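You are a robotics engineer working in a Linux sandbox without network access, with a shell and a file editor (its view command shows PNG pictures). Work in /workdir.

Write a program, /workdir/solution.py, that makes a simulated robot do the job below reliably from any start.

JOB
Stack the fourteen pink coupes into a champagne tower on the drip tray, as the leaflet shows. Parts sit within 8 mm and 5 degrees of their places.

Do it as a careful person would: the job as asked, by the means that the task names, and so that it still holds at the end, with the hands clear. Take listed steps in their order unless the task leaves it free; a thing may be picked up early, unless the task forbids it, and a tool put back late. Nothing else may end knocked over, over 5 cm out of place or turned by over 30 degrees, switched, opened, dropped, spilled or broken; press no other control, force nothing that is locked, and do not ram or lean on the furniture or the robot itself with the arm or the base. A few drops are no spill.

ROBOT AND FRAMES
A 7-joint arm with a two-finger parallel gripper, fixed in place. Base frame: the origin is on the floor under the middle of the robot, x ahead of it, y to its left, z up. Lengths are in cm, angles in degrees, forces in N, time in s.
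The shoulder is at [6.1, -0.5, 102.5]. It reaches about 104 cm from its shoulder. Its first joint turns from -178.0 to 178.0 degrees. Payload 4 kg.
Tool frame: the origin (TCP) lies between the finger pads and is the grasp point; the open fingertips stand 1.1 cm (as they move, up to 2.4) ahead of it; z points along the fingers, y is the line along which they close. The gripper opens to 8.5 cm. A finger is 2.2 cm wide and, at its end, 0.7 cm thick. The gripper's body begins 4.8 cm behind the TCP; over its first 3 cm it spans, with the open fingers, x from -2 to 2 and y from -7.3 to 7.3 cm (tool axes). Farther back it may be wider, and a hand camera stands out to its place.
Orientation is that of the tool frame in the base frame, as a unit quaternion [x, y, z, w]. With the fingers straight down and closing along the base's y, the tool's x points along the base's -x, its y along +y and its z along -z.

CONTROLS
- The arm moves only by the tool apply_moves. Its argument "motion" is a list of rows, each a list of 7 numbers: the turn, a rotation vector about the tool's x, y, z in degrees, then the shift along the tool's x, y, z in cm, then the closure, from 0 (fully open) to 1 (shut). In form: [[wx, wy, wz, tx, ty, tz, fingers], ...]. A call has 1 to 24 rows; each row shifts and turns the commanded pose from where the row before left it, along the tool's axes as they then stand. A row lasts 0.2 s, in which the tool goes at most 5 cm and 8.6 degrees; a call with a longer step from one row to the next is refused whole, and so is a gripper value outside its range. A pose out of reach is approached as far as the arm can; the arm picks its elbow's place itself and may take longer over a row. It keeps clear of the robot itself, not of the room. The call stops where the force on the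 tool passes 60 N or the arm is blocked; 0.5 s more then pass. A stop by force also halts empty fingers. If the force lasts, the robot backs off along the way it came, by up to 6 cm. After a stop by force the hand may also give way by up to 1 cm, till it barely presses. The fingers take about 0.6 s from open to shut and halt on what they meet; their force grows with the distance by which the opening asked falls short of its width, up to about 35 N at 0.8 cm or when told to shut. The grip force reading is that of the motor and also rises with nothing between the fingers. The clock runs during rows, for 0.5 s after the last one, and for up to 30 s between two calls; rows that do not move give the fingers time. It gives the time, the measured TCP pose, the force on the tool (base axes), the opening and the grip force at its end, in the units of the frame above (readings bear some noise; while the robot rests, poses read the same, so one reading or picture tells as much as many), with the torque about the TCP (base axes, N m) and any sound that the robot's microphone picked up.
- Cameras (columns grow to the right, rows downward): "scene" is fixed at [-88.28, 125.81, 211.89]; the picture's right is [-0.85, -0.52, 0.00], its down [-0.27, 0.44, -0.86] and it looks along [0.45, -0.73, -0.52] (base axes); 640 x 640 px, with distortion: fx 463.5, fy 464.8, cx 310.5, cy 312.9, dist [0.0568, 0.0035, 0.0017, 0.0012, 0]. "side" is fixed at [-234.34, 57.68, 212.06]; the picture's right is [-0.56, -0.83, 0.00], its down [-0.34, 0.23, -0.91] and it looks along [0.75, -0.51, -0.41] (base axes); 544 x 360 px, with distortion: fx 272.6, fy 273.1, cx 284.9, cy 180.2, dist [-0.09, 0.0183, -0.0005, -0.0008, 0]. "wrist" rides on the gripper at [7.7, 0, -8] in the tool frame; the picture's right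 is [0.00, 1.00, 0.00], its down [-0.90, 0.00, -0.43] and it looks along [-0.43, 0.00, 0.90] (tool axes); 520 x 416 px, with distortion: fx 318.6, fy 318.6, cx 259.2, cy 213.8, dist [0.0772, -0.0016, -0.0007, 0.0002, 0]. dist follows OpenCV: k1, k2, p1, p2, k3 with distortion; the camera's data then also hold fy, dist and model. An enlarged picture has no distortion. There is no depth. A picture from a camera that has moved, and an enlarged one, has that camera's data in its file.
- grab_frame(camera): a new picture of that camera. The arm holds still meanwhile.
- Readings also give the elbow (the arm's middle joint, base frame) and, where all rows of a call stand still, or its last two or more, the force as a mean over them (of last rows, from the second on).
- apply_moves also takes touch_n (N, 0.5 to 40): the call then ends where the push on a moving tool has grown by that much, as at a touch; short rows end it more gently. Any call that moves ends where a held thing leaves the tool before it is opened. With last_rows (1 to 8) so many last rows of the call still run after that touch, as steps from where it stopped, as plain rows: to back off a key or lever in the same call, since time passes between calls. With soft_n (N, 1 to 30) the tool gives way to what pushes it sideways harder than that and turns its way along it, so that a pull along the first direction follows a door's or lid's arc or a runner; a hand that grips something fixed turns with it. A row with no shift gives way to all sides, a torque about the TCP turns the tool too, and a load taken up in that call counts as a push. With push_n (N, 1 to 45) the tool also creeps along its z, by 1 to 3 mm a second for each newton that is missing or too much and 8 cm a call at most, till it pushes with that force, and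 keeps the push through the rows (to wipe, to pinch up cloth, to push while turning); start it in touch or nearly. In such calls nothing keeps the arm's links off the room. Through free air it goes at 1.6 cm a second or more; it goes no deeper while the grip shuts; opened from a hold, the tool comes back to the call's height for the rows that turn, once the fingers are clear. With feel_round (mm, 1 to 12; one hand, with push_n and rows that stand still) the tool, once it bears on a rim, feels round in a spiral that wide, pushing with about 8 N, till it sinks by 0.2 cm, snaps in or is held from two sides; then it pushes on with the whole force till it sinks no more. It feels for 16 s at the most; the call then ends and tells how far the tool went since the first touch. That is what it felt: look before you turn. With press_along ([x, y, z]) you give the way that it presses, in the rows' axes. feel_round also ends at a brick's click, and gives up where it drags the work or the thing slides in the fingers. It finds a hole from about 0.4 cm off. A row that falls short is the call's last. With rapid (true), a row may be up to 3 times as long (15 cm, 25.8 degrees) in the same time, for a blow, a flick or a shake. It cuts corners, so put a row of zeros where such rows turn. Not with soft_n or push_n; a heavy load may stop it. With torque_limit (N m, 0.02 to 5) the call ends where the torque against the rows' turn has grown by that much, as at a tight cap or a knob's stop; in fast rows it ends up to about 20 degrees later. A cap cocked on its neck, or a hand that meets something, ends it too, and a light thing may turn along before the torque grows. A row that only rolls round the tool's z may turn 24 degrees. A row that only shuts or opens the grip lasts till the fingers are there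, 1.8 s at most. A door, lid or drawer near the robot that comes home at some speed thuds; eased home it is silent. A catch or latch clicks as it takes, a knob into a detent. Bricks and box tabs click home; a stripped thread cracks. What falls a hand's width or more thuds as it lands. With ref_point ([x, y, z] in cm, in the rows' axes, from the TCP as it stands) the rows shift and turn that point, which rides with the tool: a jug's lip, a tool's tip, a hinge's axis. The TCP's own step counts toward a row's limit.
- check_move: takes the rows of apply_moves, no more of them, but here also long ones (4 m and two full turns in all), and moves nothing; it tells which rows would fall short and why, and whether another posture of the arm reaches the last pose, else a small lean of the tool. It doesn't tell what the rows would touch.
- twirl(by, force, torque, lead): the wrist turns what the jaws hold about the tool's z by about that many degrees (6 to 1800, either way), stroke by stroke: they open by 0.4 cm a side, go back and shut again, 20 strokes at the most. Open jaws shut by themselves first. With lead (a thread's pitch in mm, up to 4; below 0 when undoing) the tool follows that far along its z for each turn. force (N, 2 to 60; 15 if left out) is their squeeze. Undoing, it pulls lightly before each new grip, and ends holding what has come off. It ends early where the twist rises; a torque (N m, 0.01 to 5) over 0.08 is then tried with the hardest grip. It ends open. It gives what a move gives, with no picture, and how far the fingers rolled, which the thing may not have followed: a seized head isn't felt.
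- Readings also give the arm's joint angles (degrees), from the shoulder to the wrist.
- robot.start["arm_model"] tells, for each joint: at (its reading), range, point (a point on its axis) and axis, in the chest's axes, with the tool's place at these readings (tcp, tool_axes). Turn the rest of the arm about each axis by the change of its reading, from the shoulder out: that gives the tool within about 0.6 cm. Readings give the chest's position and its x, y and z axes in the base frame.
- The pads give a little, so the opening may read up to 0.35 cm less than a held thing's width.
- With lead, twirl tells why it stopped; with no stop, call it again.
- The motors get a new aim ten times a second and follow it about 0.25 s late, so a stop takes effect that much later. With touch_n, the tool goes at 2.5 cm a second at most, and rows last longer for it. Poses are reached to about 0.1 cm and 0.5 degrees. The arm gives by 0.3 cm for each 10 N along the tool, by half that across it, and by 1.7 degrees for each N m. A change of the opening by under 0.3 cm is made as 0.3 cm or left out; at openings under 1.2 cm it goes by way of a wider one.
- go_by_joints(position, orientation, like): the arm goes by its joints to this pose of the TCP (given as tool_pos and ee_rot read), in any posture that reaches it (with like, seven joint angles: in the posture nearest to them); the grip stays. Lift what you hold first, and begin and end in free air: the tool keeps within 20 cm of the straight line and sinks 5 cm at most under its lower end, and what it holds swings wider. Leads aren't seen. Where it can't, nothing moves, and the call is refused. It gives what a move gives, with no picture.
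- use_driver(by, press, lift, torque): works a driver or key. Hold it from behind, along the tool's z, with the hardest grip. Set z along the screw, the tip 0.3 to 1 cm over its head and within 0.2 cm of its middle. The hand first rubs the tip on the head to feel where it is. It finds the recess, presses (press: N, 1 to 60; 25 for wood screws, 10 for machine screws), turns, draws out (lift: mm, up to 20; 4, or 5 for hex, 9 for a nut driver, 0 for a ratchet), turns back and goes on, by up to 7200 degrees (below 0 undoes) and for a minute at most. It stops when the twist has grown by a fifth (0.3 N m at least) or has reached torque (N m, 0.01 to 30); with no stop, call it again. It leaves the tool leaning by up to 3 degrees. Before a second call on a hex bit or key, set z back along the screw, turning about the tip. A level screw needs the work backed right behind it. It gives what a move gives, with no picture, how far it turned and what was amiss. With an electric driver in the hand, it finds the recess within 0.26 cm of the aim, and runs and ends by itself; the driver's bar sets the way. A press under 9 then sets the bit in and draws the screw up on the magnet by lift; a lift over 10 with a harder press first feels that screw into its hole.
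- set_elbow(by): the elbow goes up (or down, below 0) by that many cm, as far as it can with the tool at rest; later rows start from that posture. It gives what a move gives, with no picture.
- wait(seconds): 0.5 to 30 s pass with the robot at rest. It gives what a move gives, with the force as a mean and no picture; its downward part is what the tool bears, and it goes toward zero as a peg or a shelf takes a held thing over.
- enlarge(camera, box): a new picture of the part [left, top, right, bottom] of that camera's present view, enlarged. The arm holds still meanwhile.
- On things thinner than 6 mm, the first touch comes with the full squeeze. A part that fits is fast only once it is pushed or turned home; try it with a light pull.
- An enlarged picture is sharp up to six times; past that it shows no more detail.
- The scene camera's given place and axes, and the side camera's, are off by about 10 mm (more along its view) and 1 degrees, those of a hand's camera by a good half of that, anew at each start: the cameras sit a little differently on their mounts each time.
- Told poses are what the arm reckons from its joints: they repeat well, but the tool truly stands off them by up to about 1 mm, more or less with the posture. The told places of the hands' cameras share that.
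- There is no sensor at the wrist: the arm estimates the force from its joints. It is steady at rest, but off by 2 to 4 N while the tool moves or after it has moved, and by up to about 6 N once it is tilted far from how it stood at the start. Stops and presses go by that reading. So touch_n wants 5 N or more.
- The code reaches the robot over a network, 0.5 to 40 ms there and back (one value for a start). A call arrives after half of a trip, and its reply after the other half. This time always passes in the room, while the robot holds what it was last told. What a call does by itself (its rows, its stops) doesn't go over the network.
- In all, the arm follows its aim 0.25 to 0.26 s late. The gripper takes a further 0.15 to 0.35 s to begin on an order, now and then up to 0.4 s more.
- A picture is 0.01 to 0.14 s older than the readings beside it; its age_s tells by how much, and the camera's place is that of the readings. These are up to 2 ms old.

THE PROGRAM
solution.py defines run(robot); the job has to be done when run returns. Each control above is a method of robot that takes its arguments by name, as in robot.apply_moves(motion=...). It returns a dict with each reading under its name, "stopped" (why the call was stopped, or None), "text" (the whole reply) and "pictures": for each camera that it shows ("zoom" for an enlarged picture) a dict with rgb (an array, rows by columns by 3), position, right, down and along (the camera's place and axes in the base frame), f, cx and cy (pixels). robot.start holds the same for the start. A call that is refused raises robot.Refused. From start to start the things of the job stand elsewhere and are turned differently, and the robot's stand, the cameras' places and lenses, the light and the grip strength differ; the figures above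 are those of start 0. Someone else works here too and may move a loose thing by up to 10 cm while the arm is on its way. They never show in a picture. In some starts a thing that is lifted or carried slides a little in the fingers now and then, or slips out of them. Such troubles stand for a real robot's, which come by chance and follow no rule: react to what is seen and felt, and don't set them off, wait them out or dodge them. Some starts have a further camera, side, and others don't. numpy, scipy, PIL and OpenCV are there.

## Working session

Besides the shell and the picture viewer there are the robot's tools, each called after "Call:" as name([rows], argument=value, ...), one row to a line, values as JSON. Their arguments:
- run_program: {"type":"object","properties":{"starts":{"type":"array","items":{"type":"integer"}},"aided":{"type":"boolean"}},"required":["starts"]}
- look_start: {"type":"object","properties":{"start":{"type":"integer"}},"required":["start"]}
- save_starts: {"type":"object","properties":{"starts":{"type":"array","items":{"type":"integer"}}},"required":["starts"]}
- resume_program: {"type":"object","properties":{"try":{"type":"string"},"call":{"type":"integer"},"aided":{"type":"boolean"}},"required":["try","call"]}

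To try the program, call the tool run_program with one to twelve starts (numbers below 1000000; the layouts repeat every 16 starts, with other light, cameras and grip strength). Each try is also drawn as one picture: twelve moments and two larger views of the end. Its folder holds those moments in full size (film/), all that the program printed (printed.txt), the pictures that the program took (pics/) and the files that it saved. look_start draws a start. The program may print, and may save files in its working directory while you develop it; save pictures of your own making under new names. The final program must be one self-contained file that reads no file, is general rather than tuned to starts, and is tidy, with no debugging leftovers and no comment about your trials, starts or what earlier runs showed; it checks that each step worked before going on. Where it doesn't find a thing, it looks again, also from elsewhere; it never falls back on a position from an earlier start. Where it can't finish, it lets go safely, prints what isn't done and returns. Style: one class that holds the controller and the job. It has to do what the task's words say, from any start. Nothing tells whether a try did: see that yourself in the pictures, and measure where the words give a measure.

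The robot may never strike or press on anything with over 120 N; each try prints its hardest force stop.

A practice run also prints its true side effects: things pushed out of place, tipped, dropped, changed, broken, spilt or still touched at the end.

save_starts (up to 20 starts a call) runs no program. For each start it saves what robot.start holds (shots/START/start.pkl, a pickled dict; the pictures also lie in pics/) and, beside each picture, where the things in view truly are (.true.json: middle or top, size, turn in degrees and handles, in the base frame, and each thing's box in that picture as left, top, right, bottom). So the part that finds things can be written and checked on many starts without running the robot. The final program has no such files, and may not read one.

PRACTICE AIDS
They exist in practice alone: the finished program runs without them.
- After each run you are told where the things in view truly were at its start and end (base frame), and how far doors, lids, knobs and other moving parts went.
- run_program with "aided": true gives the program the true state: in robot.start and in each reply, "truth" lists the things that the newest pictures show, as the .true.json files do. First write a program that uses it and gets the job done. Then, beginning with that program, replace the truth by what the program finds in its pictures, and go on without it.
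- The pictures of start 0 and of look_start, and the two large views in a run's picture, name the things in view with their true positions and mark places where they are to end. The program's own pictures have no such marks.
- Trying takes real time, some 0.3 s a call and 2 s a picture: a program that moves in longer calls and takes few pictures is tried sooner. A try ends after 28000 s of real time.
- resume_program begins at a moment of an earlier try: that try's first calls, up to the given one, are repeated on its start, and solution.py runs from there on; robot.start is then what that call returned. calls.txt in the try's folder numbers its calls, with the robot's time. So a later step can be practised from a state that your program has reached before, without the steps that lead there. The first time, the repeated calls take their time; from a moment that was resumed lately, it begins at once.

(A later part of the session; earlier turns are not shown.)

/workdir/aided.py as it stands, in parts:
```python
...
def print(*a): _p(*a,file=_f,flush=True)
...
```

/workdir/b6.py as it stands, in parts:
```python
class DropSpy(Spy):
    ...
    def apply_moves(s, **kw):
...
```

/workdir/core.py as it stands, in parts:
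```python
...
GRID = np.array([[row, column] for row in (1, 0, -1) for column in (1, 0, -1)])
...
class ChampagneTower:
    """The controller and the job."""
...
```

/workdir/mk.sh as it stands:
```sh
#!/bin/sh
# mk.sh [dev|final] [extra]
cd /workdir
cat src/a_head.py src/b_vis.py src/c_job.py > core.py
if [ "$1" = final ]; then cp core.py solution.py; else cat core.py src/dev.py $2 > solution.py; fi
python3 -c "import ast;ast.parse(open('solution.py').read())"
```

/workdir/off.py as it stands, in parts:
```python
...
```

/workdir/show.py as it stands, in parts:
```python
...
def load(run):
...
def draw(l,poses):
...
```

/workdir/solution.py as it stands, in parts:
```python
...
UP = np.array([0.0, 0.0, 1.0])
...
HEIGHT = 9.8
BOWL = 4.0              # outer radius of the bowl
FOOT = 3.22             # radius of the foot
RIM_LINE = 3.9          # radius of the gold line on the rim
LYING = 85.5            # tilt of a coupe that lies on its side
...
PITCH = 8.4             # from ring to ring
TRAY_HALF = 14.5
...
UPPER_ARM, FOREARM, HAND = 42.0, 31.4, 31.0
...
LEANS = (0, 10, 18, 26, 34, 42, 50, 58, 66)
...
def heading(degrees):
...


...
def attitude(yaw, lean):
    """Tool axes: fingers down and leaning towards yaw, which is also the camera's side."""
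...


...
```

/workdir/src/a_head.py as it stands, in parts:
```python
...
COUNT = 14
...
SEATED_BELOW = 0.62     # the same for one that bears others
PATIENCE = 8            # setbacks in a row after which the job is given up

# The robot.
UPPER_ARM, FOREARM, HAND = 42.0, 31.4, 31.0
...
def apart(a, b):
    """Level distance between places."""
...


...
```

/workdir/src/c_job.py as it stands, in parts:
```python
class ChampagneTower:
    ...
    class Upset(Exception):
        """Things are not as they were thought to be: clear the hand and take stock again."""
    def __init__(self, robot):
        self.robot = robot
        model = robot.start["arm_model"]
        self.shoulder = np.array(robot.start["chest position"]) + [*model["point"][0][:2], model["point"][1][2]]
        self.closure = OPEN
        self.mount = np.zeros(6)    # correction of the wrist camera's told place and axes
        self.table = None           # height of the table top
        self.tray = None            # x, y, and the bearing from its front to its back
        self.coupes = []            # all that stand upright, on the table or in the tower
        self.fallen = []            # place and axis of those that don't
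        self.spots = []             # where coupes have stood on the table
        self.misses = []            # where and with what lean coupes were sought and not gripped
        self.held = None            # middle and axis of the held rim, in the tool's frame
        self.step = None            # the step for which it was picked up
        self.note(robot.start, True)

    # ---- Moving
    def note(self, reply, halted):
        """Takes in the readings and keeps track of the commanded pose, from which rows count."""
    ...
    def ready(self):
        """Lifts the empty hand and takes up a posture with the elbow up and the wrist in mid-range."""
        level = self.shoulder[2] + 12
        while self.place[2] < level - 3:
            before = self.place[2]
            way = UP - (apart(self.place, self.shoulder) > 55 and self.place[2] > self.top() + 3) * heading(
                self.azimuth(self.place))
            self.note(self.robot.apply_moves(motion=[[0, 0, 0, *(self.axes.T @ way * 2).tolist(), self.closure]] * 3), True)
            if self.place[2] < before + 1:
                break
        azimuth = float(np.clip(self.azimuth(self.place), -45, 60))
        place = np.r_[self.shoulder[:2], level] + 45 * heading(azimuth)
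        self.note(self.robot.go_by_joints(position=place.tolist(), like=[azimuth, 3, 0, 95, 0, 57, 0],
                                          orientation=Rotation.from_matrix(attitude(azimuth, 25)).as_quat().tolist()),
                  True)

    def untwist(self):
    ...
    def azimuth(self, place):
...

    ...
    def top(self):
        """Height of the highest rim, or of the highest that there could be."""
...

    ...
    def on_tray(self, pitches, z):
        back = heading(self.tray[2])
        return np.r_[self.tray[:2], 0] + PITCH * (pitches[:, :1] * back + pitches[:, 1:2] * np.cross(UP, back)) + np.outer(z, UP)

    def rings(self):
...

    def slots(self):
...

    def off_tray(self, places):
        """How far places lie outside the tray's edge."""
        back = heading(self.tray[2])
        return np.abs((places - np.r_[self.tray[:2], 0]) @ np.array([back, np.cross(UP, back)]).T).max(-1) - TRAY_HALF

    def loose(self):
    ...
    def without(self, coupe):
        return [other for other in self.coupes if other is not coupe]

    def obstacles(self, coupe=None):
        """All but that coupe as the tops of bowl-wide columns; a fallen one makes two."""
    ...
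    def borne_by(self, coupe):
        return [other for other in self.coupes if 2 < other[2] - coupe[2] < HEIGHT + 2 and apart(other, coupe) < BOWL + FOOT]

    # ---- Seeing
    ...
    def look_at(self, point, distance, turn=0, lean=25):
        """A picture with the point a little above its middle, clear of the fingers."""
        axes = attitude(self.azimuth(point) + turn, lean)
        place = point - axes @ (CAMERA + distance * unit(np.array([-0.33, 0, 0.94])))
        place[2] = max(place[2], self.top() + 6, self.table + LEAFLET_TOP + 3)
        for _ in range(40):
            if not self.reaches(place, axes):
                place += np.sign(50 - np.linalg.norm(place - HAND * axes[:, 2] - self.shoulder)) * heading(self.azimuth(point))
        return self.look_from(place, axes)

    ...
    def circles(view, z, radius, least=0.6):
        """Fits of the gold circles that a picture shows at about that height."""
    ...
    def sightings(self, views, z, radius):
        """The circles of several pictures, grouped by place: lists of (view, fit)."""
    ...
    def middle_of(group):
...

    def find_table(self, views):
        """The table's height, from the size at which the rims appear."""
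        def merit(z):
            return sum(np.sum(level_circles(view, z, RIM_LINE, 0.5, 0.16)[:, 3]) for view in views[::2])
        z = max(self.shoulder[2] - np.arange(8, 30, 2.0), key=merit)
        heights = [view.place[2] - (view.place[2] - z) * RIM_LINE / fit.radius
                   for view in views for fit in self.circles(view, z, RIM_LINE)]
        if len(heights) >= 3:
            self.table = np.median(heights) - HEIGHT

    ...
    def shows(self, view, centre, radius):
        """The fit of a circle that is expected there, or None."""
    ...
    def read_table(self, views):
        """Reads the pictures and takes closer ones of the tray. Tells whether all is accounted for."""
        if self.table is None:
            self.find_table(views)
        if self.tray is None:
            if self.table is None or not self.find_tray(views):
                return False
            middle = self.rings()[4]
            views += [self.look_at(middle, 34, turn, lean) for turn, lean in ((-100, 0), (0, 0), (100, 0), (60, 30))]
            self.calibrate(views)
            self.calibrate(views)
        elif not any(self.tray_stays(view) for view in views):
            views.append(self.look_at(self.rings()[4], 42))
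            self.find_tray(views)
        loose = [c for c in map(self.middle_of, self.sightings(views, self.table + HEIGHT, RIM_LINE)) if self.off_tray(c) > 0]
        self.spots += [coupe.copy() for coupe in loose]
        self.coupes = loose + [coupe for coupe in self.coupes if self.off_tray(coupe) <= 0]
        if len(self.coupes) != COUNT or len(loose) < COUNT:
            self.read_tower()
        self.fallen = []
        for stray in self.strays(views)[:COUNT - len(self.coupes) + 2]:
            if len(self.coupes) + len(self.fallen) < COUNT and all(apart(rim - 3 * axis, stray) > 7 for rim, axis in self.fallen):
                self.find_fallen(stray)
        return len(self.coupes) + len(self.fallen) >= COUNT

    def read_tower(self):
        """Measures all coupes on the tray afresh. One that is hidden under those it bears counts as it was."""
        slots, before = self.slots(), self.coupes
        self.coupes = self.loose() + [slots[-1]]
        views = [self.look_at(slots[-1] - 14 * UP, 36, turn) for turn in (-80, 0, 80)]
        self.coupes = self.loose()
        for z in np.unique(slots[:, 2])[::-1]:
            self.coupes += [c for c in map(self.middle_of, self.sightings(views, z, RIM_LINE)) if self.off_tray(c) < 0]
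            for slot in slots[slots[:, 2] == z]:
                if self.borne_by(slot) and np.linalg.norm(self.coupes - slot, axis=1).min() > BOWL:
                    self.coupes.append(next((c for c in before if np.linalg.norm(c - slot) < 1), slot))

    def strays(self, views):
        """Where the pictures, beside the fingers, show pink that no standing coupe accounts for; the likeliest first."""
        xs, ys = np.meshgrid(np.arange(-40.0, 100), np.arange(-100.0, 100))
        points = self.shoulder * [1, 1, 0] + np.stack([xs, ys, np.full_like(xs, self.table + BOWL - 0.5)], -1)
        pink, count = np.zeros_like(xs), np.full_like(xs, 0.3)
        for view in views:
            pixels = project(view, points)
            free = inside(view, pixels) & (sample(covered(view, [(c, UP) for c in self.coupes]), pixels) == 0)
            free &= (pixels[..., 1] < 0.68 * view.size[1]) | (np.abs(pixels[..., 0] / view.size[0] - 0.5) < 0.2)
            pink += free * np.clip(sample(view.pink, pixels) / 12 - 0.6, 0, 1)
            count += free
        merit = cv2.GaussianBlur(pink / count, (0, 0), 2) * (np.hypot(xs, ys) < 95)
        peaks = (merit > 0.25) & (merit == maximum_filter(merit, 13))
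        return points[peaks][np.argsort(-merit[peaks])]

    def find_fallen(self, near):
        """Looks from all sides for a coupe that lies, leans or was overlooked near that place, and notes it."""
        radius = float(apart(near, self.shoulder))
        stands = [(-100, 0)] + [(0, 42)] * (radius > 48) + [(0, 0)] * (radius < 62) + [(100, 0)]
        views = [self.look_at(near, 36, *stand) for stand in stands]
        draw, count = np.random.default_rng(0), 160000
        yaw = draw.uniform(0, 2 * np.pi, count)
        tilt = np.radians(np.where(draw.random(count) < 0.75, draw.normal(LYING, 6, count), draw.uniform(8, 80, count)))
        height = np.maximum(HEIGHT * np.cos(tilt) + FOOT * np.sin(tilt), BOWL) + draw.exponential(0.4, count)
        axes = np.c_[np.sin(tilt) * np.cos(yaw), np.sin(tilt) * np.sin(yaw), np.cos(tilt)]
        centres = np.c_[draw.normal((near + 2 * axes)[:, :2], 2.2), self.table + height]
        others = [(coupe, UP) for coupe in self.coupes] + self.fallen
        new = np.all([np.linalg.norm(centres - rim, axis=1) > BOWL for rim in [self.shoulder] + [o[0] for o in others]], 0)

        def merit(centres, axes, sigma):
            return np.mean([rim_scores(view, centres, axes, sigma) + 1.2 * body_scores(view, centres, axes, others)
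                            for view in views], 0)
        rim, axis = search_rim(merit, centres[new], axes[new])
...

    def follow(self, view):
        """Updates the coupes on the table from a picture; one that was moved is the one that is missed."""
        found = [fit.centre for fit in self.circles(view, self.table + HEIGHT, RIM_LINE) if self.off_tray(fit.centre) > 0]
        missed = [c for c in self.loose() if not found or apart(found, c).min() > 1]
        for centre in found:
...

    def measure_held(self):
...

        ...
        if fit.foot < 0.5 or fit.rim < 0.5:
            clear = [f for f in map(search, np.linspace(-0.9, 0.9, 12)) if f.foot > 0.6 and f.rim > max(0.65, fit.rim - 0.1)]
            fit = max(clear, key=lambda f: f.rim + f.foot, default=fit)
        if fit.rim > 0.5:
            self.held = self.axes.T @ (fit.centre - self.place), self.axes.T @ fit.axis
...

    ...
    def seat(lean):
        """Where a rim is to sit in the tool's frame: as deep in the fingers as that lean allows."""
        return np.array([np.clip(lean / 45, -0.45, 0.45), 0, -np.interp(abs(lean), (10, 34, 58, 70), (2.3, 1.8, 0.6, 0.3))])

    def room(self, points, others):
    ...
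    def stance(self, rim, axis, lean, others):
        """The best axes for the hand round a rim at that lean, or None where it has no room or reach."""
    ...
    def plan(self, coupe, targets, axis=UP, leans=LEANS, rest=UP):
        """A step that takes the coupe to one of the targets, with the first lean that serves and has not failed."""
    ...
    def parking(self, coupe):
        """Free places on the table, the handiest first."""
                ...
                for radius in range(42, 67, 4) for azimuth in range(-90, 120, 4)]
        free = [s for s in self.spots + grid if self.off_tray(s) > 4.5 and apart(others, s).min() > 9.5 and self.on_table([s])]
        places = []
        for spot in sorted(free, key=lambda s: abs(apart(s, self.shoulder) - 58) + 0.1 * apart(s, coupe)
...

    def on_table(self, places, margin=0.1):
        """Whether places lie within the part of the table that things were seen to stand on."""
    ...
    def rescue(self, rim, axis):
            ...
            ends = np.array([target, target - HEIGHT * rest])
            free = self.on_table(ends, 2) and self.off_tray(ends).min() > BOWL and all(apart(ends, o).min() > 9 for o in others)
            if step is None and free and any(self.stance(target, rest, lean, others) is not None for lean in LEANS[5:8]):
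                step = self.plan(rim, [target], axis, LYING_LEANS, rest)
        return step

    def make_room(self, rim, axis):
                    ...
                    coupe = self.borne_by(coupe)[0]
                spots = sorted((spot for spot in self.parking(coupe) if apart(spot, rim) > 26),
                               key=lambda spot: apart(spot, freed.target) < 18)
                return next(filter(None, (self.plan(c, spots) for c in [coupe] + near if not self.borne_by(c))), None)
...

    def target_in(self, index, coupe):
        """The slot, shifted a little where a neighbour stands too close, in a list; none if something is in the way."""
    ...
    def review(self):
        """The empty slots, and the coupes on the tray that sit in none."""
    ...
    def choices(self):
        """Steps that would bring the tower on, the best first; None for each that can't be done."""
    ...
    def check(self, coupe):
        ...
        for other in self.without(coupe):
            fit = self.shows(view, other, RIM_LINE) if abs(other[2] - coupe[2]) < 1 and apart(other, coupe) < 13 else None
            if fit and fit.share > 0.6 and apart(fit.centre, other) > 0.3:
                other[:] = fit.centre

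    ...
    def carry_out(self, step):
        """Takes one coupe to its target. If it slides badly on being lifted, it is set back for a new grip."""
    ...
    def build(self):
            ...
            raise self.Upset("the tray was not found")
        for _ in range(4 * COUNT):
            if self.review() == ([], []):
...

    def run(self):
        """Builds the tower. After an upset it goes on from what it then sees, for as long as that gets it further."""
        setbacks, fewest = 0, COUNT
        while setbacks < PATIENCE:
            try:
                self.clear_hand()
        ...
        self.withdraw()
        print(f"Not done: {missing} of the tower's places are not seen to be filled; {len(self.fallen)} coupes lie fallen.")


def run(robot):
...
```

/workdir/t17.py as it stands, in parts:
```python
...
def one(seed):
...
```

```bash
cd /workdir && cat > t19.py <<'E'
import t17, sys
from t17 import *
import core
o=core.ChampagneTower.choices
def ch(s):
    for i,st in enumerate(o(s)):
        if st is not None and s.fallen is not None and getattr(s,'k',0)<28:
            s.k=getattr(s,'k',0)+1
            print(i,st.coupe.round(0),'->',st.target.round(0),st.lean,'axis',st.axis.round(1),'rest',st.rest.round(1),len(s.fallen),[f[0].round(0) for f in s.fallen])
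        yield st
core.ChampagneTower.choices=ch
print(one(int(sys.argv[1])))
E
python3 t19.py 86 | tail -16; python3 t19.py 117 | head -12
```

```text
0 [26. 35. 84.] -> [ 46.  26. 104.] 0 axis [0. 0. 1.] rest [0. 0. 1.] 0 []
1 [40. 26. 94.] -> [64.  6. 84.] 0 axis [0. 0. 1.] rest [0. 0. 1.] 1 [array([32., 34., 78.])]
1 [46. 32. 94.] -> [68. -7. 84.] 0 axis [0. 0. 1.] rest [0. 0. 1.] 1 [array([32., 34., 78.])]
1 [46. 38. 84.] -> [18. 56. 84.] 0 axis [0. 0. 1.] rest [0. 0. 1.] 1 [array([32., 34., 78.])]
1 [46. 20. 94.] -> [70. 17. 84.] 10 axis [0. 0. 1.] rest [0. 0. 1.] 1 [array([32., 34., 78.])]
1 [52. 26. 94.] -> [24. 70. 84.] 18 axis [0. 0. 1.] rest [0. 0. 1.] 1 [array([32., 34., 78.])]
1 [52. 32. 84.] -> [76.  5. 84.] 10 axis [0. 0. 1.] rest [0. 0. 1.] 1 [array([32., 34., 78.])]
2 [24. 70. 84.] -> [46. 38. 84.] 18 axis [0. 0. 1.] rest [0. 0. 1.] 1 [array([32., 34., 78.])]
1 [46. 38. 84.] -> [72. 33. 84.] 18 axis [0. 0. 1.] rest [0. 0. 1.] 1 [array([32., 34., 78.])]
2 [72. 33. 84.] -> [46. 38. 84.] 18 axis [0. 0. 1.] rest [0. 0. 1.] 1 [array([32., 34., 78.])]
1 [46. 38. 84.] -> [72. 33. 84.] 18 axis [0. 0. 1.] rest [0. 0. 1.] 1 [array([32., 34., 78.])]
2 [72. 33. 84.] -> [46. 38. 84.] 18 axis [0. 0. 1.] rest [0. 0. 1.] 1 [array([32., 34., 78.])]
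1 [46. 38. 84.] -> [72. 33. 84.] 18 axis [0. 0. 1.] rest [0. 0. 1.] 1 [array([32., 34., 78.])]
2 [72. 33. 84.] -> [46. 38. 84.] 18 axis [0. 0. 1.] rest [0. 0. 1.] 1 [array([32., 34., 78.])]
1 [46. 38. 84.] -> [72. 33. 84.] 18 axis [0. 0. 1.] rest [0. 0. 1.] 1 [array([32., 34., 78.])]
(86, 'loop', np.int64(13), [0, 0, 0, 10, 18, 10, 18, 18, 18, 18, 18, 18, 18, 18, 18, 18, 18, 18, 18, 18])
0 [83. 13. 84.] -> [46. 43. 84.] 26 axis [0. 0. 1.] rest [0. 0. 1.] 0 []
0 [36. 70. 84.] -> [51. 37. 84.] 18 axis [0. 0. 1.] rest [0. 0. 1.] 0 []
1 [46. 43. 84.] -> [83. 13. 84.] 26 axis [0. 0. 1.] rest [0. 0. 1.] 1 [array([44., 56., 78.])]
2 [83. 13. 84.] -> [46. 43. 84.] 26 axis [0. 0. 1.] rest [0. 0. 1.] 1 [array([44., 56., 78.])]
1 [46. 43. 84.] -> [83. 13. 84.] 26 axis [0. 0. 1.] rest [0. 0. 1.] 1 [array([44., 56., 78.])]
2 [83. 13. 84.] -> [46. 43. 84.] 26 axis [0. 0. 1.] rest [0. 0. 1.] 1 [array([44., 56., 78.])]
1 [46. 43. 84.] -> [83. 13. 84.] 26 axis [0. 0. 1.] rest [0. 0. 1.] 1 [array([44., 56., 78.])]
2 [83. 13. 84.] -> [46. 43. 84.] 26 axis [0. 0. 1.] rest [0. 0. 1.] 1 [array([44., 56., 78.])]
1 [46. 43. 84.] -> [83. 13. 84.] 26 axis [0. 0. 1.] rest [0. 0. 1.] 1 [array([44., 56., 78.])]
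2 [83. 13. 84.] -> [46. 43. 84.] 26 axis [0. 0. 1.] rest [0. 0. 1.] 1 [array([44., 56., 78.])]
1 [46. 43. 84.] -> [83. 13. 84.] 26 axis [0. 0. 1.] rest [0. 0. 1.] 1 [array([44., 56., 78.])]
2 [83. 13. 84.] -> [46. 43. 84.] 26 axis [0. 0. 1.] rest [0. 0. 1.] 1 [array([44., 56., 78.])]
```

```bash
cd /workdir && python3 - <<'E'
p='src/c_job.py'
s=open(p).read()
a=s.index("        for _ in range(4 * COUNT):")
b=s.index("    def run(self):")
s=s[:a]+'''        while self.review() != ([], []):
            step = next(filter(None, self.choices()), None)
            if step is None:
                raise self.Upset("no coupe can be brought to the next place")
            if not self.steps_left:
                raise self.Upset("the coupes will not stay in their places")
            self.steps_left -= 1
            self.carry_out(step)
        self.read_tower()
        if self.review() != ([], []):
            raise self.Upset("the tower is not as it was built")

'''+s[b:]
s=s.replace("        while setbacks < PATIENCE:\n","        while setbacks < PATIENCE and self.steps_left:\n")
s=s.replace('''        self.step = None            # the step for which it was picked up
''','''        self.step = None            # the step for which it was picked up
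        self.steps_left = MOST_STEPS
''')
s=s.replace('''spots = sorted((spot for spot in self.parking(coupe) if apart(spot, rim) > 26),
                               key=lambda spot: apart(spot, freed.target) < 18)''','''spots = [spot for spot in self.parking(coupe) if apart(spot, rim) > 26 and apart(spot, freed.target) > 14]''')
open(p,'w').write(s)
p='src/a_head.py'
s=open(p).read()
s=s.replace('''PATIENCE = 8            # setbacks in a row after which the job is given up
''','''PATIENCE = 8            # setbacks in a row after which the job is given up
MOST_STEPS = 7 * COUNT  # and the most times that a coupe is reached for
''')
open(p,'w').write(s)
E
./mk.sh dev; python3 t19.py 86 | tail -3; python3 t19.py 117 | (head -8; tail -1)
```

```text
2 [72. 33. 84.] -> [46. 38. 84.] 18 axis [0. 0. 1.] rest [0. 0. 1.] 1 [array([32., 34., 78.])]
1 [46. 38. 84.] -> [72. 33. 84.] 18 axis [0. 0. 1.] rest [0. 0. 1.] 1 [array([32., 34., 78.])]
(86, 'loop', np.int64(13), [0, 0, 0, 10, 18, 10, 18, 18, 18, 18, 18, 18, 18, 18, 18, 18, 18, 18, 18, 18])
0 [83. 13. 84.] -> [46. 43. 84.] 26 axis [0. 0. 1.] rest [0. 0. 1.] 0 []
0 [36. 70. 84.] -> [51. 37. 84.] 18 axis [0. 0. 1.] rest [0. 0. 1.] 0 []
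1 [46. 43. 84.] -> [83. 13. 84.] 26 axis [0. 0. 1.] rest [0. 0. 1.] 1 [array([44., 56., 78.])]
2 [83. 13. 84.] -> [46. 43. 84.] 26 axis [0. 0. 1.] rest [0. 0. 1.] 1 [array([44., 56., 78.])]
1 [46. 43. 84.] -> [83. 13. 84.] 26 axis [0. 0. 1.] rest [0. 0. 1.] 1 [array([44., 56., 78.])]
2 [83. 13. 84.] -> [46. 43. 84.] 26 axis [0. 0. 1.] rest [0. 0. 1.] 1 [array([44., 56., 78.])]
1 [46. 43. 84.] -> [83. 13. 84.] 26 axis [0. 0. 1.] rest [0. 0. 1.] 1 [array([44., 56., 78.])]
2 [83. 13. 84.] -> [46. 43. 84.] 26 axis [0. 0. 1.] rest [0. 0. 1.] 1 [array([44., 56., 78.])]
```

```bash
cd /workdir && cat > t20.py <<'E'
import t17, sys
from t17 import *
import core
o=core.ChampagneTower.rescue
n=[0]
def rs(s,rim,axis):
    r=o(s,rim,axis); n[0]+=1
    if n[0]<int(sys.argv[2]): print('rescue with',len(s.coupes),'->',None if r is None else (r.target.round(0),r.lean,r.rest.round(1)), 'spots',[p[:2].round(0).tolist() for p in s.parking(rim)[:6]])
    else: sys.exit()
    return r
core.ChampagneTower.rescue=rs
print(one(int(sys.argv[1])))
E
python3 t20.py 117 16
```

```text
rescue with 13 -> None spots [[25.0, 50.0], [36.0, 70.0], [83.0, 13.0]]
rescue with 12 -> None spots [[33.0, 51.0], [41.0, 55.0], [25.0, 50.0], [36.0, 70.0], [83.0, 13.0]]
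rescue with 11 -> (array([33., 51., 84.]), 50, array([0., 0., 1.])) spots [[33.0, 51.0], [41.0, 55.0], [25.0, 50.0], [36.0, 70.0], [83.0, 13.0]]
rescue with 13 -> None spots [[25.0, 50.0], [36.0, 70.0]]
rescue with 12 -> (array([33., 51., 84.]), 50, array([0., 0., 1.])) spots [[33.0, 51.0], [41.0, 55.0], [25.0, 50.0], [36.0, 70.0]]
rescue with 13 -> None spots [[25.0, 50.0], [36.0, 70.0], [83.0, 13.0]]
rescue with 12 -> None spots [[33.0, 51.0], [41.0, 55.0], [25.0, 50.0], [36.0, 70.0], [83.0, 13.0]]
rescue with 11 -> (array([33., 51., 84.]), 50, array([0., 0., 1.])) spots [[33.0, 51.0], [41.0, 55.0], [25.0, 50.0], [36.0, 70.0], [83.0, 13.0]]
rescue with 13 -> None spots [[25.0, 50.0], [36.0, 70.0]]
rescue with 12 -> (array([33., 51., 84.]), 50, array([0., 0., 1.])) spots [[33.0, 51.0], [41.0, 55.0], [25.0, 50.0], [36.0, 70.0]]
rescue with 13 -> None spots [[25.0, 50.0], [36.0, 70.0], [83.0, 13.0]]
rescue with 12 -> None spots [[33.0, 51.0], [41.0, 55.0], [25.0, 50.0], [36.0, 70.0], [83.0, 13.0]]
rescue with 11 -> (array([33., 51., 84.]), 50, array([0., 0., 1.])) spots [[33.0, 51.0], [41.0, 55.0], [25.0, 50.0], [36.0, 70.0], [83.0, 13.0]]
rescue with 13 -> None spots [[25.0, 50.0], [36.0, 70.0]]
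rescue with 12 -> (array([33., 51., 84.]), 50, array([0., 0., 1.])) spots [[33.0, 51.0], [41.0, 55.0], [25.0, 50.0], [36.0, 70.0]]
```

```bash
cd /workdir && python3 - <<'E'
p='src/c_job.py'
s=open(p).read()
s=s.replace('''                spots = [spot for spot in self.parking(coupe) if apart(spot, rim) > 26 and apart(spot, freed.target) > 14]
                return next(filter(None, (self.plan(c, spots) for c in [coupe] + near if not self.borne_by(c))), None)
''','''                slots = [spot for slot in self.review()[0] if slot < len(GRID) for spot in self.target_in(slot, None)]
                steps = (self.plan(c, [s for s in spots if apart(s, rim) > 26 and apart(s, freed.target) > 14])
                         for spots in (self.parking(coupe), slots) for c in [coupe] + near if not self.borne_by(c))
                return next(filter(None, steps), None)
''')
open(p,'w').write(s)
E
./mk.sh dev; (time timeout 560 python3 t17.py 300) 2>&1 | tail -20
```

```text
Counter({'ok': 298, 'loop': 1, 'stuck': 1}) [(1, 62), (2, 90), (3, 64), (4, 39), (5, 15), (6, 9), (7, 6), (8, 5), (9, 2), (10, 2), (11, 2), (14, 1), (21, 1)] 12.74064389999998
86 loop 13 [0, 0, 0, 10, 18, 10, 18, 18, 18, 18, 18, 18, 18, 18, 18, 18, 18, 18, 18, 18]
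157 stuck 0 1 [61. 36. 78.] rad 66 rel -2 tray 1 1

real	4m42.650s
user	9m16.497s
sys	0m0.089s
```

```bash
cd /workdir && (time timeout 560 python3 t16.py 'runs/02[45]_*') 2>&1 | cut -c1-150 | tail -60
```

```text
real	0m0.514s
user	0m0.621s
sys	0m0.050s
```

```bash
cd /workdir && ./mk.sh final && awk 'length>120{print FILENAME":"FNR": "length}' solution.py; python3 -m pyflakes solution.py 2>&1 | head; python3 - <<'E'
import ast,re
src=open('/workdir/solution.py').read()
t=ast.parse(src)
names=[n.name for n in ast.walk(t) if isinstance(n,(ast.FunctionDef,ast.ClassDef))]
for n in t.body:
    if isinstance(n,ast.Assign):
        for x in ast.walk(n.targets[0]):
            if isinstance(x,ast.Name): names.append(x.id)
    if isinstance(n,(ast.Import,ast.ImportFrom)):
        names+= [a.asname or a.name for a in n.names]
for n in names:
    if len(re.findall(r'\b'+n+r'\b',src))<2: print('unused',n)
E
```

```text
solution.py:422: 124
solution.py:470: 129
solution.py:495: 125
solution.py:516: 127
solution.py:641: 126
solution.py:648: 130
solution.py:665: 121
solution.py:691: 123
solution.py:705: 122
solution.py:730: 125
solution.py:741: 124
solution.py:787: 127
solution.py:810: 128
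solution.py:811: 121
solution.py:986: 122
solution.py:1066: 124
python3.13: No module named pyflakes
unused __init__
```

```bash
cd /workdir && grep -n "def cases" -A8 ff.py | head -20; (time timeout 560 python3 t16.py '02[45]_*') 2>&1 | cut -c1-150 | tail -60
```

```text
3:def cases(pattern):
4-    out=[]
5-    for run in sorted(glob.glob('runs/'+pattern)):
6-        try: T=open(run+'/dbg.txt').read().split('\n'); L=load(run.split('/')[1]+'/../'+run.split('/')[1]) if 0 else None
7-        except Exception as e: continue
8-        if not any(l.startswith('LYING') for l in T): continue
9-        L=pickle.load(open(run+'/log.pkl','rb')); fs=sorted(glob.glob(run+'/pics/*wrist.png'),key=lambda f:int(f.split('/')[-1].split('_')[0]))
10-        for l,f in zip(L,fs[len(fs)-len(L):]): l['file']=f
11-        n=0
024_start1 #43 score 0.98 t 4.6 upright old None truth []
024_start1 #219 score 0.51 t 4.7 mid [62.1 29.6 77.5] tilt 84 vs old 0.2 vs truth 0.2 (tilt 85)
024_start1 #241 score 0.58 t 4.7 mid [55.3 51.5 77.7] tilt 86 vs old 0.1 vs truth 0.3 (tilt 86)
024_start11 #163 score 0.50 t 4.7 mid [44.4 18.6 78.2] tilt 85 vs old 0.2 vs truth 0.3 (tilt 85)
024_start11 #183 score 0.56 t 4.7 mid [72.6 14.1 77.8] tilt 86 vs old 0.1 vs truth 0.4 (tilt 85)
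024_start2 #264 score 0.59 t 4.8 mid [ 61.8 -41.8  77.8] tilt 85 vs old 0.1 vs truth 0.4 (tilt 85)
024_start3 #101 score 0.46 t 4.3 mid [46.5 60.  77.4] tilt 82 vs old 0.2 vs truth 0.2 (tilt 85)
024_start3 #169 score 0.66 t 3.9 mid [52.3 50.1 77.6] tilt 85 vs old 0.2 vs truth 0.3 (tilt 85)
024_start4 #179 score 0.58 t 3.8 mid [53.9  2.7 78.3] tilt 92 vs old 0.1 vs truth 0.9 (tilt 85)
024_start4 #382 score 0.57 t 4.4 mid [53.5  2.3 77.6] tilt 86 vs old 0.3 vs truth 0.2 (tilt 86)
024_start4 #404 score 0.52 t 5.6 mid [62.2  5.3 77.8] tilt 85 vs old 0.1 vs truth 0.3 (tilt 85)
024_start6 #282 score 0.61 t 3.9 mid [35.4 77.3 77.5] tilt 85 vs old 0.2 vs truth 0.3 (tilt 85)
024_start6 #349 score 0.60 t 3.8 mid [35.4 77.3 77.6] tilt 85 vs old 0.3 vs truth 0.3 (tilt 85)
024_start6 #356 score 0.32 t 4.2 mid [20.8 43.4 77.9] tilt 79 vs old 10.3 vs truth 0.1 (tilt 80)
024_start6 #404 score 0.31 t 4.1 mid [20.8 43.4 78.1] tilt 79 vs old 10.2 vs truth 0.2 (tilt 80)
024_start8 #77 score 0.63 t 5.5 mid [50.3 25.3 78. ] tilt 88 vs old 0.1 vs truth 0.3 (tilt 88)
024_start8 #114 score 0.66 t 5.8 mid [50.3 25.3 78. ] tilt 88 vs old 0.2 vs truth 0.2 (tilt 88)
024_start9 #254 score 0.54 t 5.4 mid [62.6 -4.  77.5] tilt 84 vs old 0.4 vs truth 0.3 (tilt 85)
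025_start12 #98 score 0.49 t 4.3 mid [ 68.4 -30.7  77.8] tilt 85 vs old 0.1 vs truth 0.2 (tilt 85)
025_start12 #161 score 0.46 t 4.1 mid [ 73.5 -34.4  77.9] tilt 85 vs old 0.1 vs truth 0.4 (tilt 86)
025_start12 #182 score 0.68 t 4.4 mid [ 69.  -20.4  77.7] tilt 85 vs old 0.1 vs truth 0.3 (tilt 85)
025_start13 #455 score 0.30 t 3.7 mid [45.1 32.4 80.4] tilt 98 vs old 9.9 vs truth 10.0 (tilt 180)
025_start13 #929 score 0.40 t 4.0 mid [39.3 24.8 78.3] tilt 75 vs old 0.3 vs truth 12.0 (tilt 180)
025_start13 #3267 score 0.31 t 3.7 mid [40.  24.5 78. ] tilt 94 vs old 2.1 vs truth 12.5 (tilt 180)
025_start15 #360 score 0.09 t 4.6 none old None truth []
025_start15 #394 score 0.03 t 4.0 none old None truth []
025_start15 #435 score 0.54 t 4.1 mid [ 78.8 -18.   78.8] tilt 97 
025_start15 #547 score 0.51 t 4.5 mid [ 79.3 -21.5  78.3] tilt 95 
025_start15 #664 score 0.00 t 4.6 none old None truth []
025_start15 #672 score 0.54 t 4.1 mid [ 79.1 -20.7  78.5] tilt 96 
025_start15 #716 score 0.50 t 4.2 mid [ 80.7 -38.8  79.1] tilt 97 
025_start15 #754 score 0.40 t 4.0 mid [ 83.7 -39.9  77.9] tilt 84 
025_start15 #796 score 0.52 t 3.8 mid [ 79.3 -21.6  78. ] tilt 95 
025_start15 #955 score 0.00 t 4.1 none old None truth []
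025_start16 #158 score 0.44 t 3.8 mid [38.9 29.5 78.2] tilt 83 vs old 1.5 vs truth 0.3 (tilt 85)
025_start16 #239 score 0.44 t 3.9 mid [38.8 29.5 78. ] tilt 81 vs old 1.4 vs truth 0.2 (tilt 85)
025_start17 #44 score 0.96 t 4.0 upright old None truth []
025_start17 #236 score 0.54 t 3.9 mid [42.2 31.1 78.3] tilt 86 vs old 0.1 vs truth 0.3 (tilt 85)
025_start17 #324 score 0.59 t 4.3 mid [40.9 30.3 78.2] tilt 85 vs old 0.0 vs truth 0.2 (tilt 86)
025_start17 #386 score 0.51 t 5.5 mid [53.3 22.6 77.7] tilt 85 vs old 0.1 vs truth 0.3 (tilt 85)
025_start22 #78 score 0.56 t 4.2 mid [43.2 55.2 77.7] tilt 88 vs old 0.1 vs truth 0.2 (tilt 89)
025_start22 #136 score 0.57 t 4.1 mid [43.1 55.3 77.7] tilt 87 vs old 0.1 vs truth 0.3 (tilt 89)
025_start6 #286 score 0.08 t 5.4 none old None truth [(array([22.6, 52.5, 78.9]), 180)]
025_start6 #322 score 0.09 t 5.3 none old None truth [(array([22.6, 52.5, 78.9]), 180)]
025_start6 #356 score 0.08 t 5.5 none old None truth [(array([22.6, 52.5, 78.9]), 180)]
025_start6 #456 score 0.07 t 5.4 none old None truth [(array([22.6, 52.5, 78.9]), 180)]
025_start8 #77 score 0.43 t 4.3 mid [50.9 20.1 78.1] tilt 84 vs old 0.1 vs truth 0.2 (tilt 85)
025_start8 #99 score 0.64 t 5.7 mid [63.7  1.8 77.8] tilt 85 vs old 0.1 vs truth 0.2 (tilt 85)

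real	1m51.631s
user	3m27.116s
sys	0m10.337s
```

```bash
cd /workdir && python3 - <<'E'
p='src/c_job.py'
s=open(p).read()
def rep(a,b):
    global s
    assert s.count(a)==1,(s.count(a),a)
    s=s.replace(a,b)
rep('''            way = UP - (apart(self.place, self.shoulder) > 55 and self.place[2] > self.top() + 3) * heading(
                self.azimuth(self.place))
            self.note(self.robot.apply_moves(motion=[[0, 0, 0, *(self.axes.T @ way * 2).tolist(), self.closure]] * 3), True)
''','''            inwards = apart(self.place, self.shoulder) > 55 and self.place[2] > self.top() + 3
            shift = 2 * self.axes.T @ (UP - inwards * heading(self.azimuth(self.place)))
            self.note(self.robot.apply_moves(motion=[[0, 0, 0, *shift.tolist(), self.closure]] * 3), True)
''')
rep('''        self.note(self.robot.go_by_joints(position=place.tolist(), like=[azimuth, 3, 0, 95, 0, 57, 0],
                                          orientation=Rotation.from_matrix(attitude(azimuth, 25)).as_quat().tolist()),
                  True)
''','''        orientation = Rotation.from_matrix(attitude(azimuth, 25)).as_quat()
        self.note(self.robot.go_by_joints(position=place.tolist(), orientation=orientation.tolist(),
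                                          like=[azimuth, 3, 0, 95, 0, 57, 0]), True)
''')
rep('''        return np.r_[self.tray[:2], 0] + PITCH * (pitches[:, :1] * back + pitches[:, 1:2] * np.cross(UP, back)) + np.outer(z, UP)
''','''        return np.r_[self.tray[:2], 0] + PITCH * pitches[:, :2] @ [back, np.cross(UP, back)] + np.outer(z, UP)
''')
rep('''        return np.abs((places - np.r_[self.tray[:2], 0]) @ np.array([back, np.cross(UP, back)]).T).max(-1) - TRAY_HALF
''','''        return np.abs((places - np.r_[self.tray[:2], 0]) @ np.c_[back, np.cross(UP, back)]).max(-1) - TRAY_HALF
''')
rep('''        return [other for other in self.coupes if 2 < other[2] - coupe[2] < HEIGHT + 2 and apart(other, coupe) < BOWL + FOOT]
''','''        return [other for other in self.coupes
                if 2 < other[2] - coupe[2] < HEIGHT + 2 and apart(other, coupe) < BOWL + FOOT]
''')
rep('''                place += np.sign(50 - np.linalg.norm(place - HAND * axes[:, 2] - self.shoulder)) * heading(self.azimuth(point))
''','''                span = np.linalg.norm(place - HAND * axes[:, 2] - self.shoulder)
                place += np.sign(50 - span) * heading(self.azimuth(point))
''')
rep('''        loose = [c for c in map(self.middle_of, self.sightings(views, self.table + HEIGHT, RIM_LINE)) if self.off_tray(c) > 0]
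''','''        loose = [coupe for coupe in self.rims(views, self.table + HEIGHT) if self.off_tray(coupe) > 0]
''')
rep('''            self.coupes += [c for c in map(self.middle_of, self.sightings(views, z, RIM_LINE)) if self.off_tray(c) < 0]
''','''            self.coupes += [coupe for coupe in self.rims(views, z) if self.off_tray(coupe) < 0]
''')
rep('''    def find_table(self, views):
''','''    def rims(self, views, z):
        return [self.middle_of(group) for group in self.sightings(views, z, RIM_LINE)]

    def find_table(self, views):
''')
rep('''            if len(self.coupes) + len(self.fallen) < COUNT and all(apart(rim - 3 * axis, stray) > 7 for rim, axis in self.fallen):
''','''            known = any(apart(rim - 3 * axis, stray) <= 7 for rim, axis in self.fallen)
            if len(self.coupes) + len(self.fallen) < COUNT and not known:
''')
rep('''"""Where the pictures, beside the fingers, show pink that no standing coupe accounts for; the likeliest first."""''',
    '''"""Where the pictures show pink that no standing coupe or finger accounts for; the likeliest first."""''')
rep('''        tilt = np.radians(np.where(draw.random(count) < 0.75, draw.normal(LYING, 6, count), draw.uniform(8, 80, count)))
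''','''        lying = draw.random(count) < 0.75
        tilt = np.radians(np.where(lying, draw.normal(LYING, 6, count), draw.uniform(8, 80, count)))
''')
rep('''        new = np.all([np.linalg.norm(centres - rim, axis=1) > BOWL for rim in [self.shoulder] + [o[0] for o in others]], 0)
''','''        new = np.ones(count, bool)
        for rim, _ in others:
            new &= np.linalg.norm(centres - rim, axis=1) > BOWL
''')
rep('''        found = [fit.centre for fit in self.circles(view, self.table + HEIGHT, RIM_LINE) if self.off_tray(fit.centre) > 0]
''','''        fits = self.circles(view, self.table + HEIGHT, RIM_LINE)
        found = [fit.centre for fit in fits if self.off_tray(fit.centre) > 0]
''')
rep('''            clear = [f for f in map(search, np.linspace(-0.9, 0.9, 12)) if f.foot > 0.6 and f.rim > max(0.65, fit.rim - 0.1)]
''','''            clear = [f for f in map(search, np.linspace(-0.9, 0.9, 12))
                     if f.foot > 0.6 and f.rim > max(0.65, fit.rim - 0.1)]
''')
rep('''        return np.array([np.clip(lean / 45, -0.45, 0.45), 0, -np.interp(abs(lean), (10, 34, 58, 70), (2.3, 1.8, 0.6, 0.3))])
''','''        depth = np.interp(abs(lean), (10, 34, 58, 70), (2.3, 1.8, 0.6, 0.3))
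        return np.array([np.clip(lean / 45, -0.45, 0.45), 0, -depth])
''')
rep('''        free = [s for s in self.spots + grid if self.off_tray(s) > 4.5 and apart(others, s).min() > 9.5 and self.on_table([s])]
''','''        free = [spot for spot in self.spots + grid
                if self.off_tray(spot) > 4.5 and apart(others, spot).min() > 9.5 and self.on_table([spot])]
''')
rep('''            free = self.on_table(ends, 2) and self.off_tray(ends).min() > BOWL and all(apart(ends, o).min() > 9 for o in others)
            if step is None and free and any(self.stance(target, rest, lean, others) is not None for lean in LEANS[5:8]):
''','''            if (step is None and self.on_table(ends, 2) and self.off_tray(ends).min() > BOWL
                    and all(apart(ends, other).min() > 9 for other in others)
                    and any(self.stance(target, rest, lean, others) is not None for lean in LEANS[5:8])):
''')
rep('''            fit = self.shows(view, other, RIM_LINE) if abs(other[2] - coupe[2]) < 1 and apart(other, coupe) < 13 else None
''','''            beside = abs(other[2] - coupe[2]) < 1 and apart(other, coupe) < 13
            fit = self.shows(view, other, RIM_LINE) if beside else None
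''')
rep('''        print(f"Not done: {missing} of the tower's places are not seen to be filled; {len(self.fallen)} coupes lie fallen.")
''','''        print(f"Not done: {missing} of the tower's places are not seen to be filled, "
              f"and {len(self.fallen)} coupes are seen to lie fallen.")
''')
open(p,'w').write(s)
E
./mk.sh final; awk 'length>120{print FILENAME":"FNR": "length}' solution.py; wc -l solution.py; python3 - <<'E'
import sys; sys.path.insert(0,'/workdir'); sys.path.insert(0,'/workdir/keep')
import pickle, numpy as np, core, v2
st=pickle.load(open('/workdir/shots/0/start.pkl','rb'))
class R: start=st; Refused=Exception
a,b=core.ChampagneTower(R()),v2.ChampagneTower(R())
for j in a,b: j.table=70; j.tray=np.array([50,20,33.])
print(np.abs(a.slots()-b.slots()).max(), np.abs(a.rings()-b.rings()).max(), a.off_tray(np.array([[1,2,3.],[60,30,1]])), b.off_tray(np.array([[1,2,3.],[60,30,1]])), a.off_tray(np.array([1,2,3.])))
print([np.abs(a.seat(l)-b.seat(l)).max() for l in (0,26,-85)])
E
diff keep/v2.py solution.py | grep -c '^[<>]'; cp solution.py keep/v3.py
```

```text
1086 solution.py
0.0 0.0 [36.39836046 -0.66690397] [36.39836046 -0.66690397] 36.39836045959626
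[np.float64(0.0), np.float64(0.0), np.float64(0.0)]
209
```

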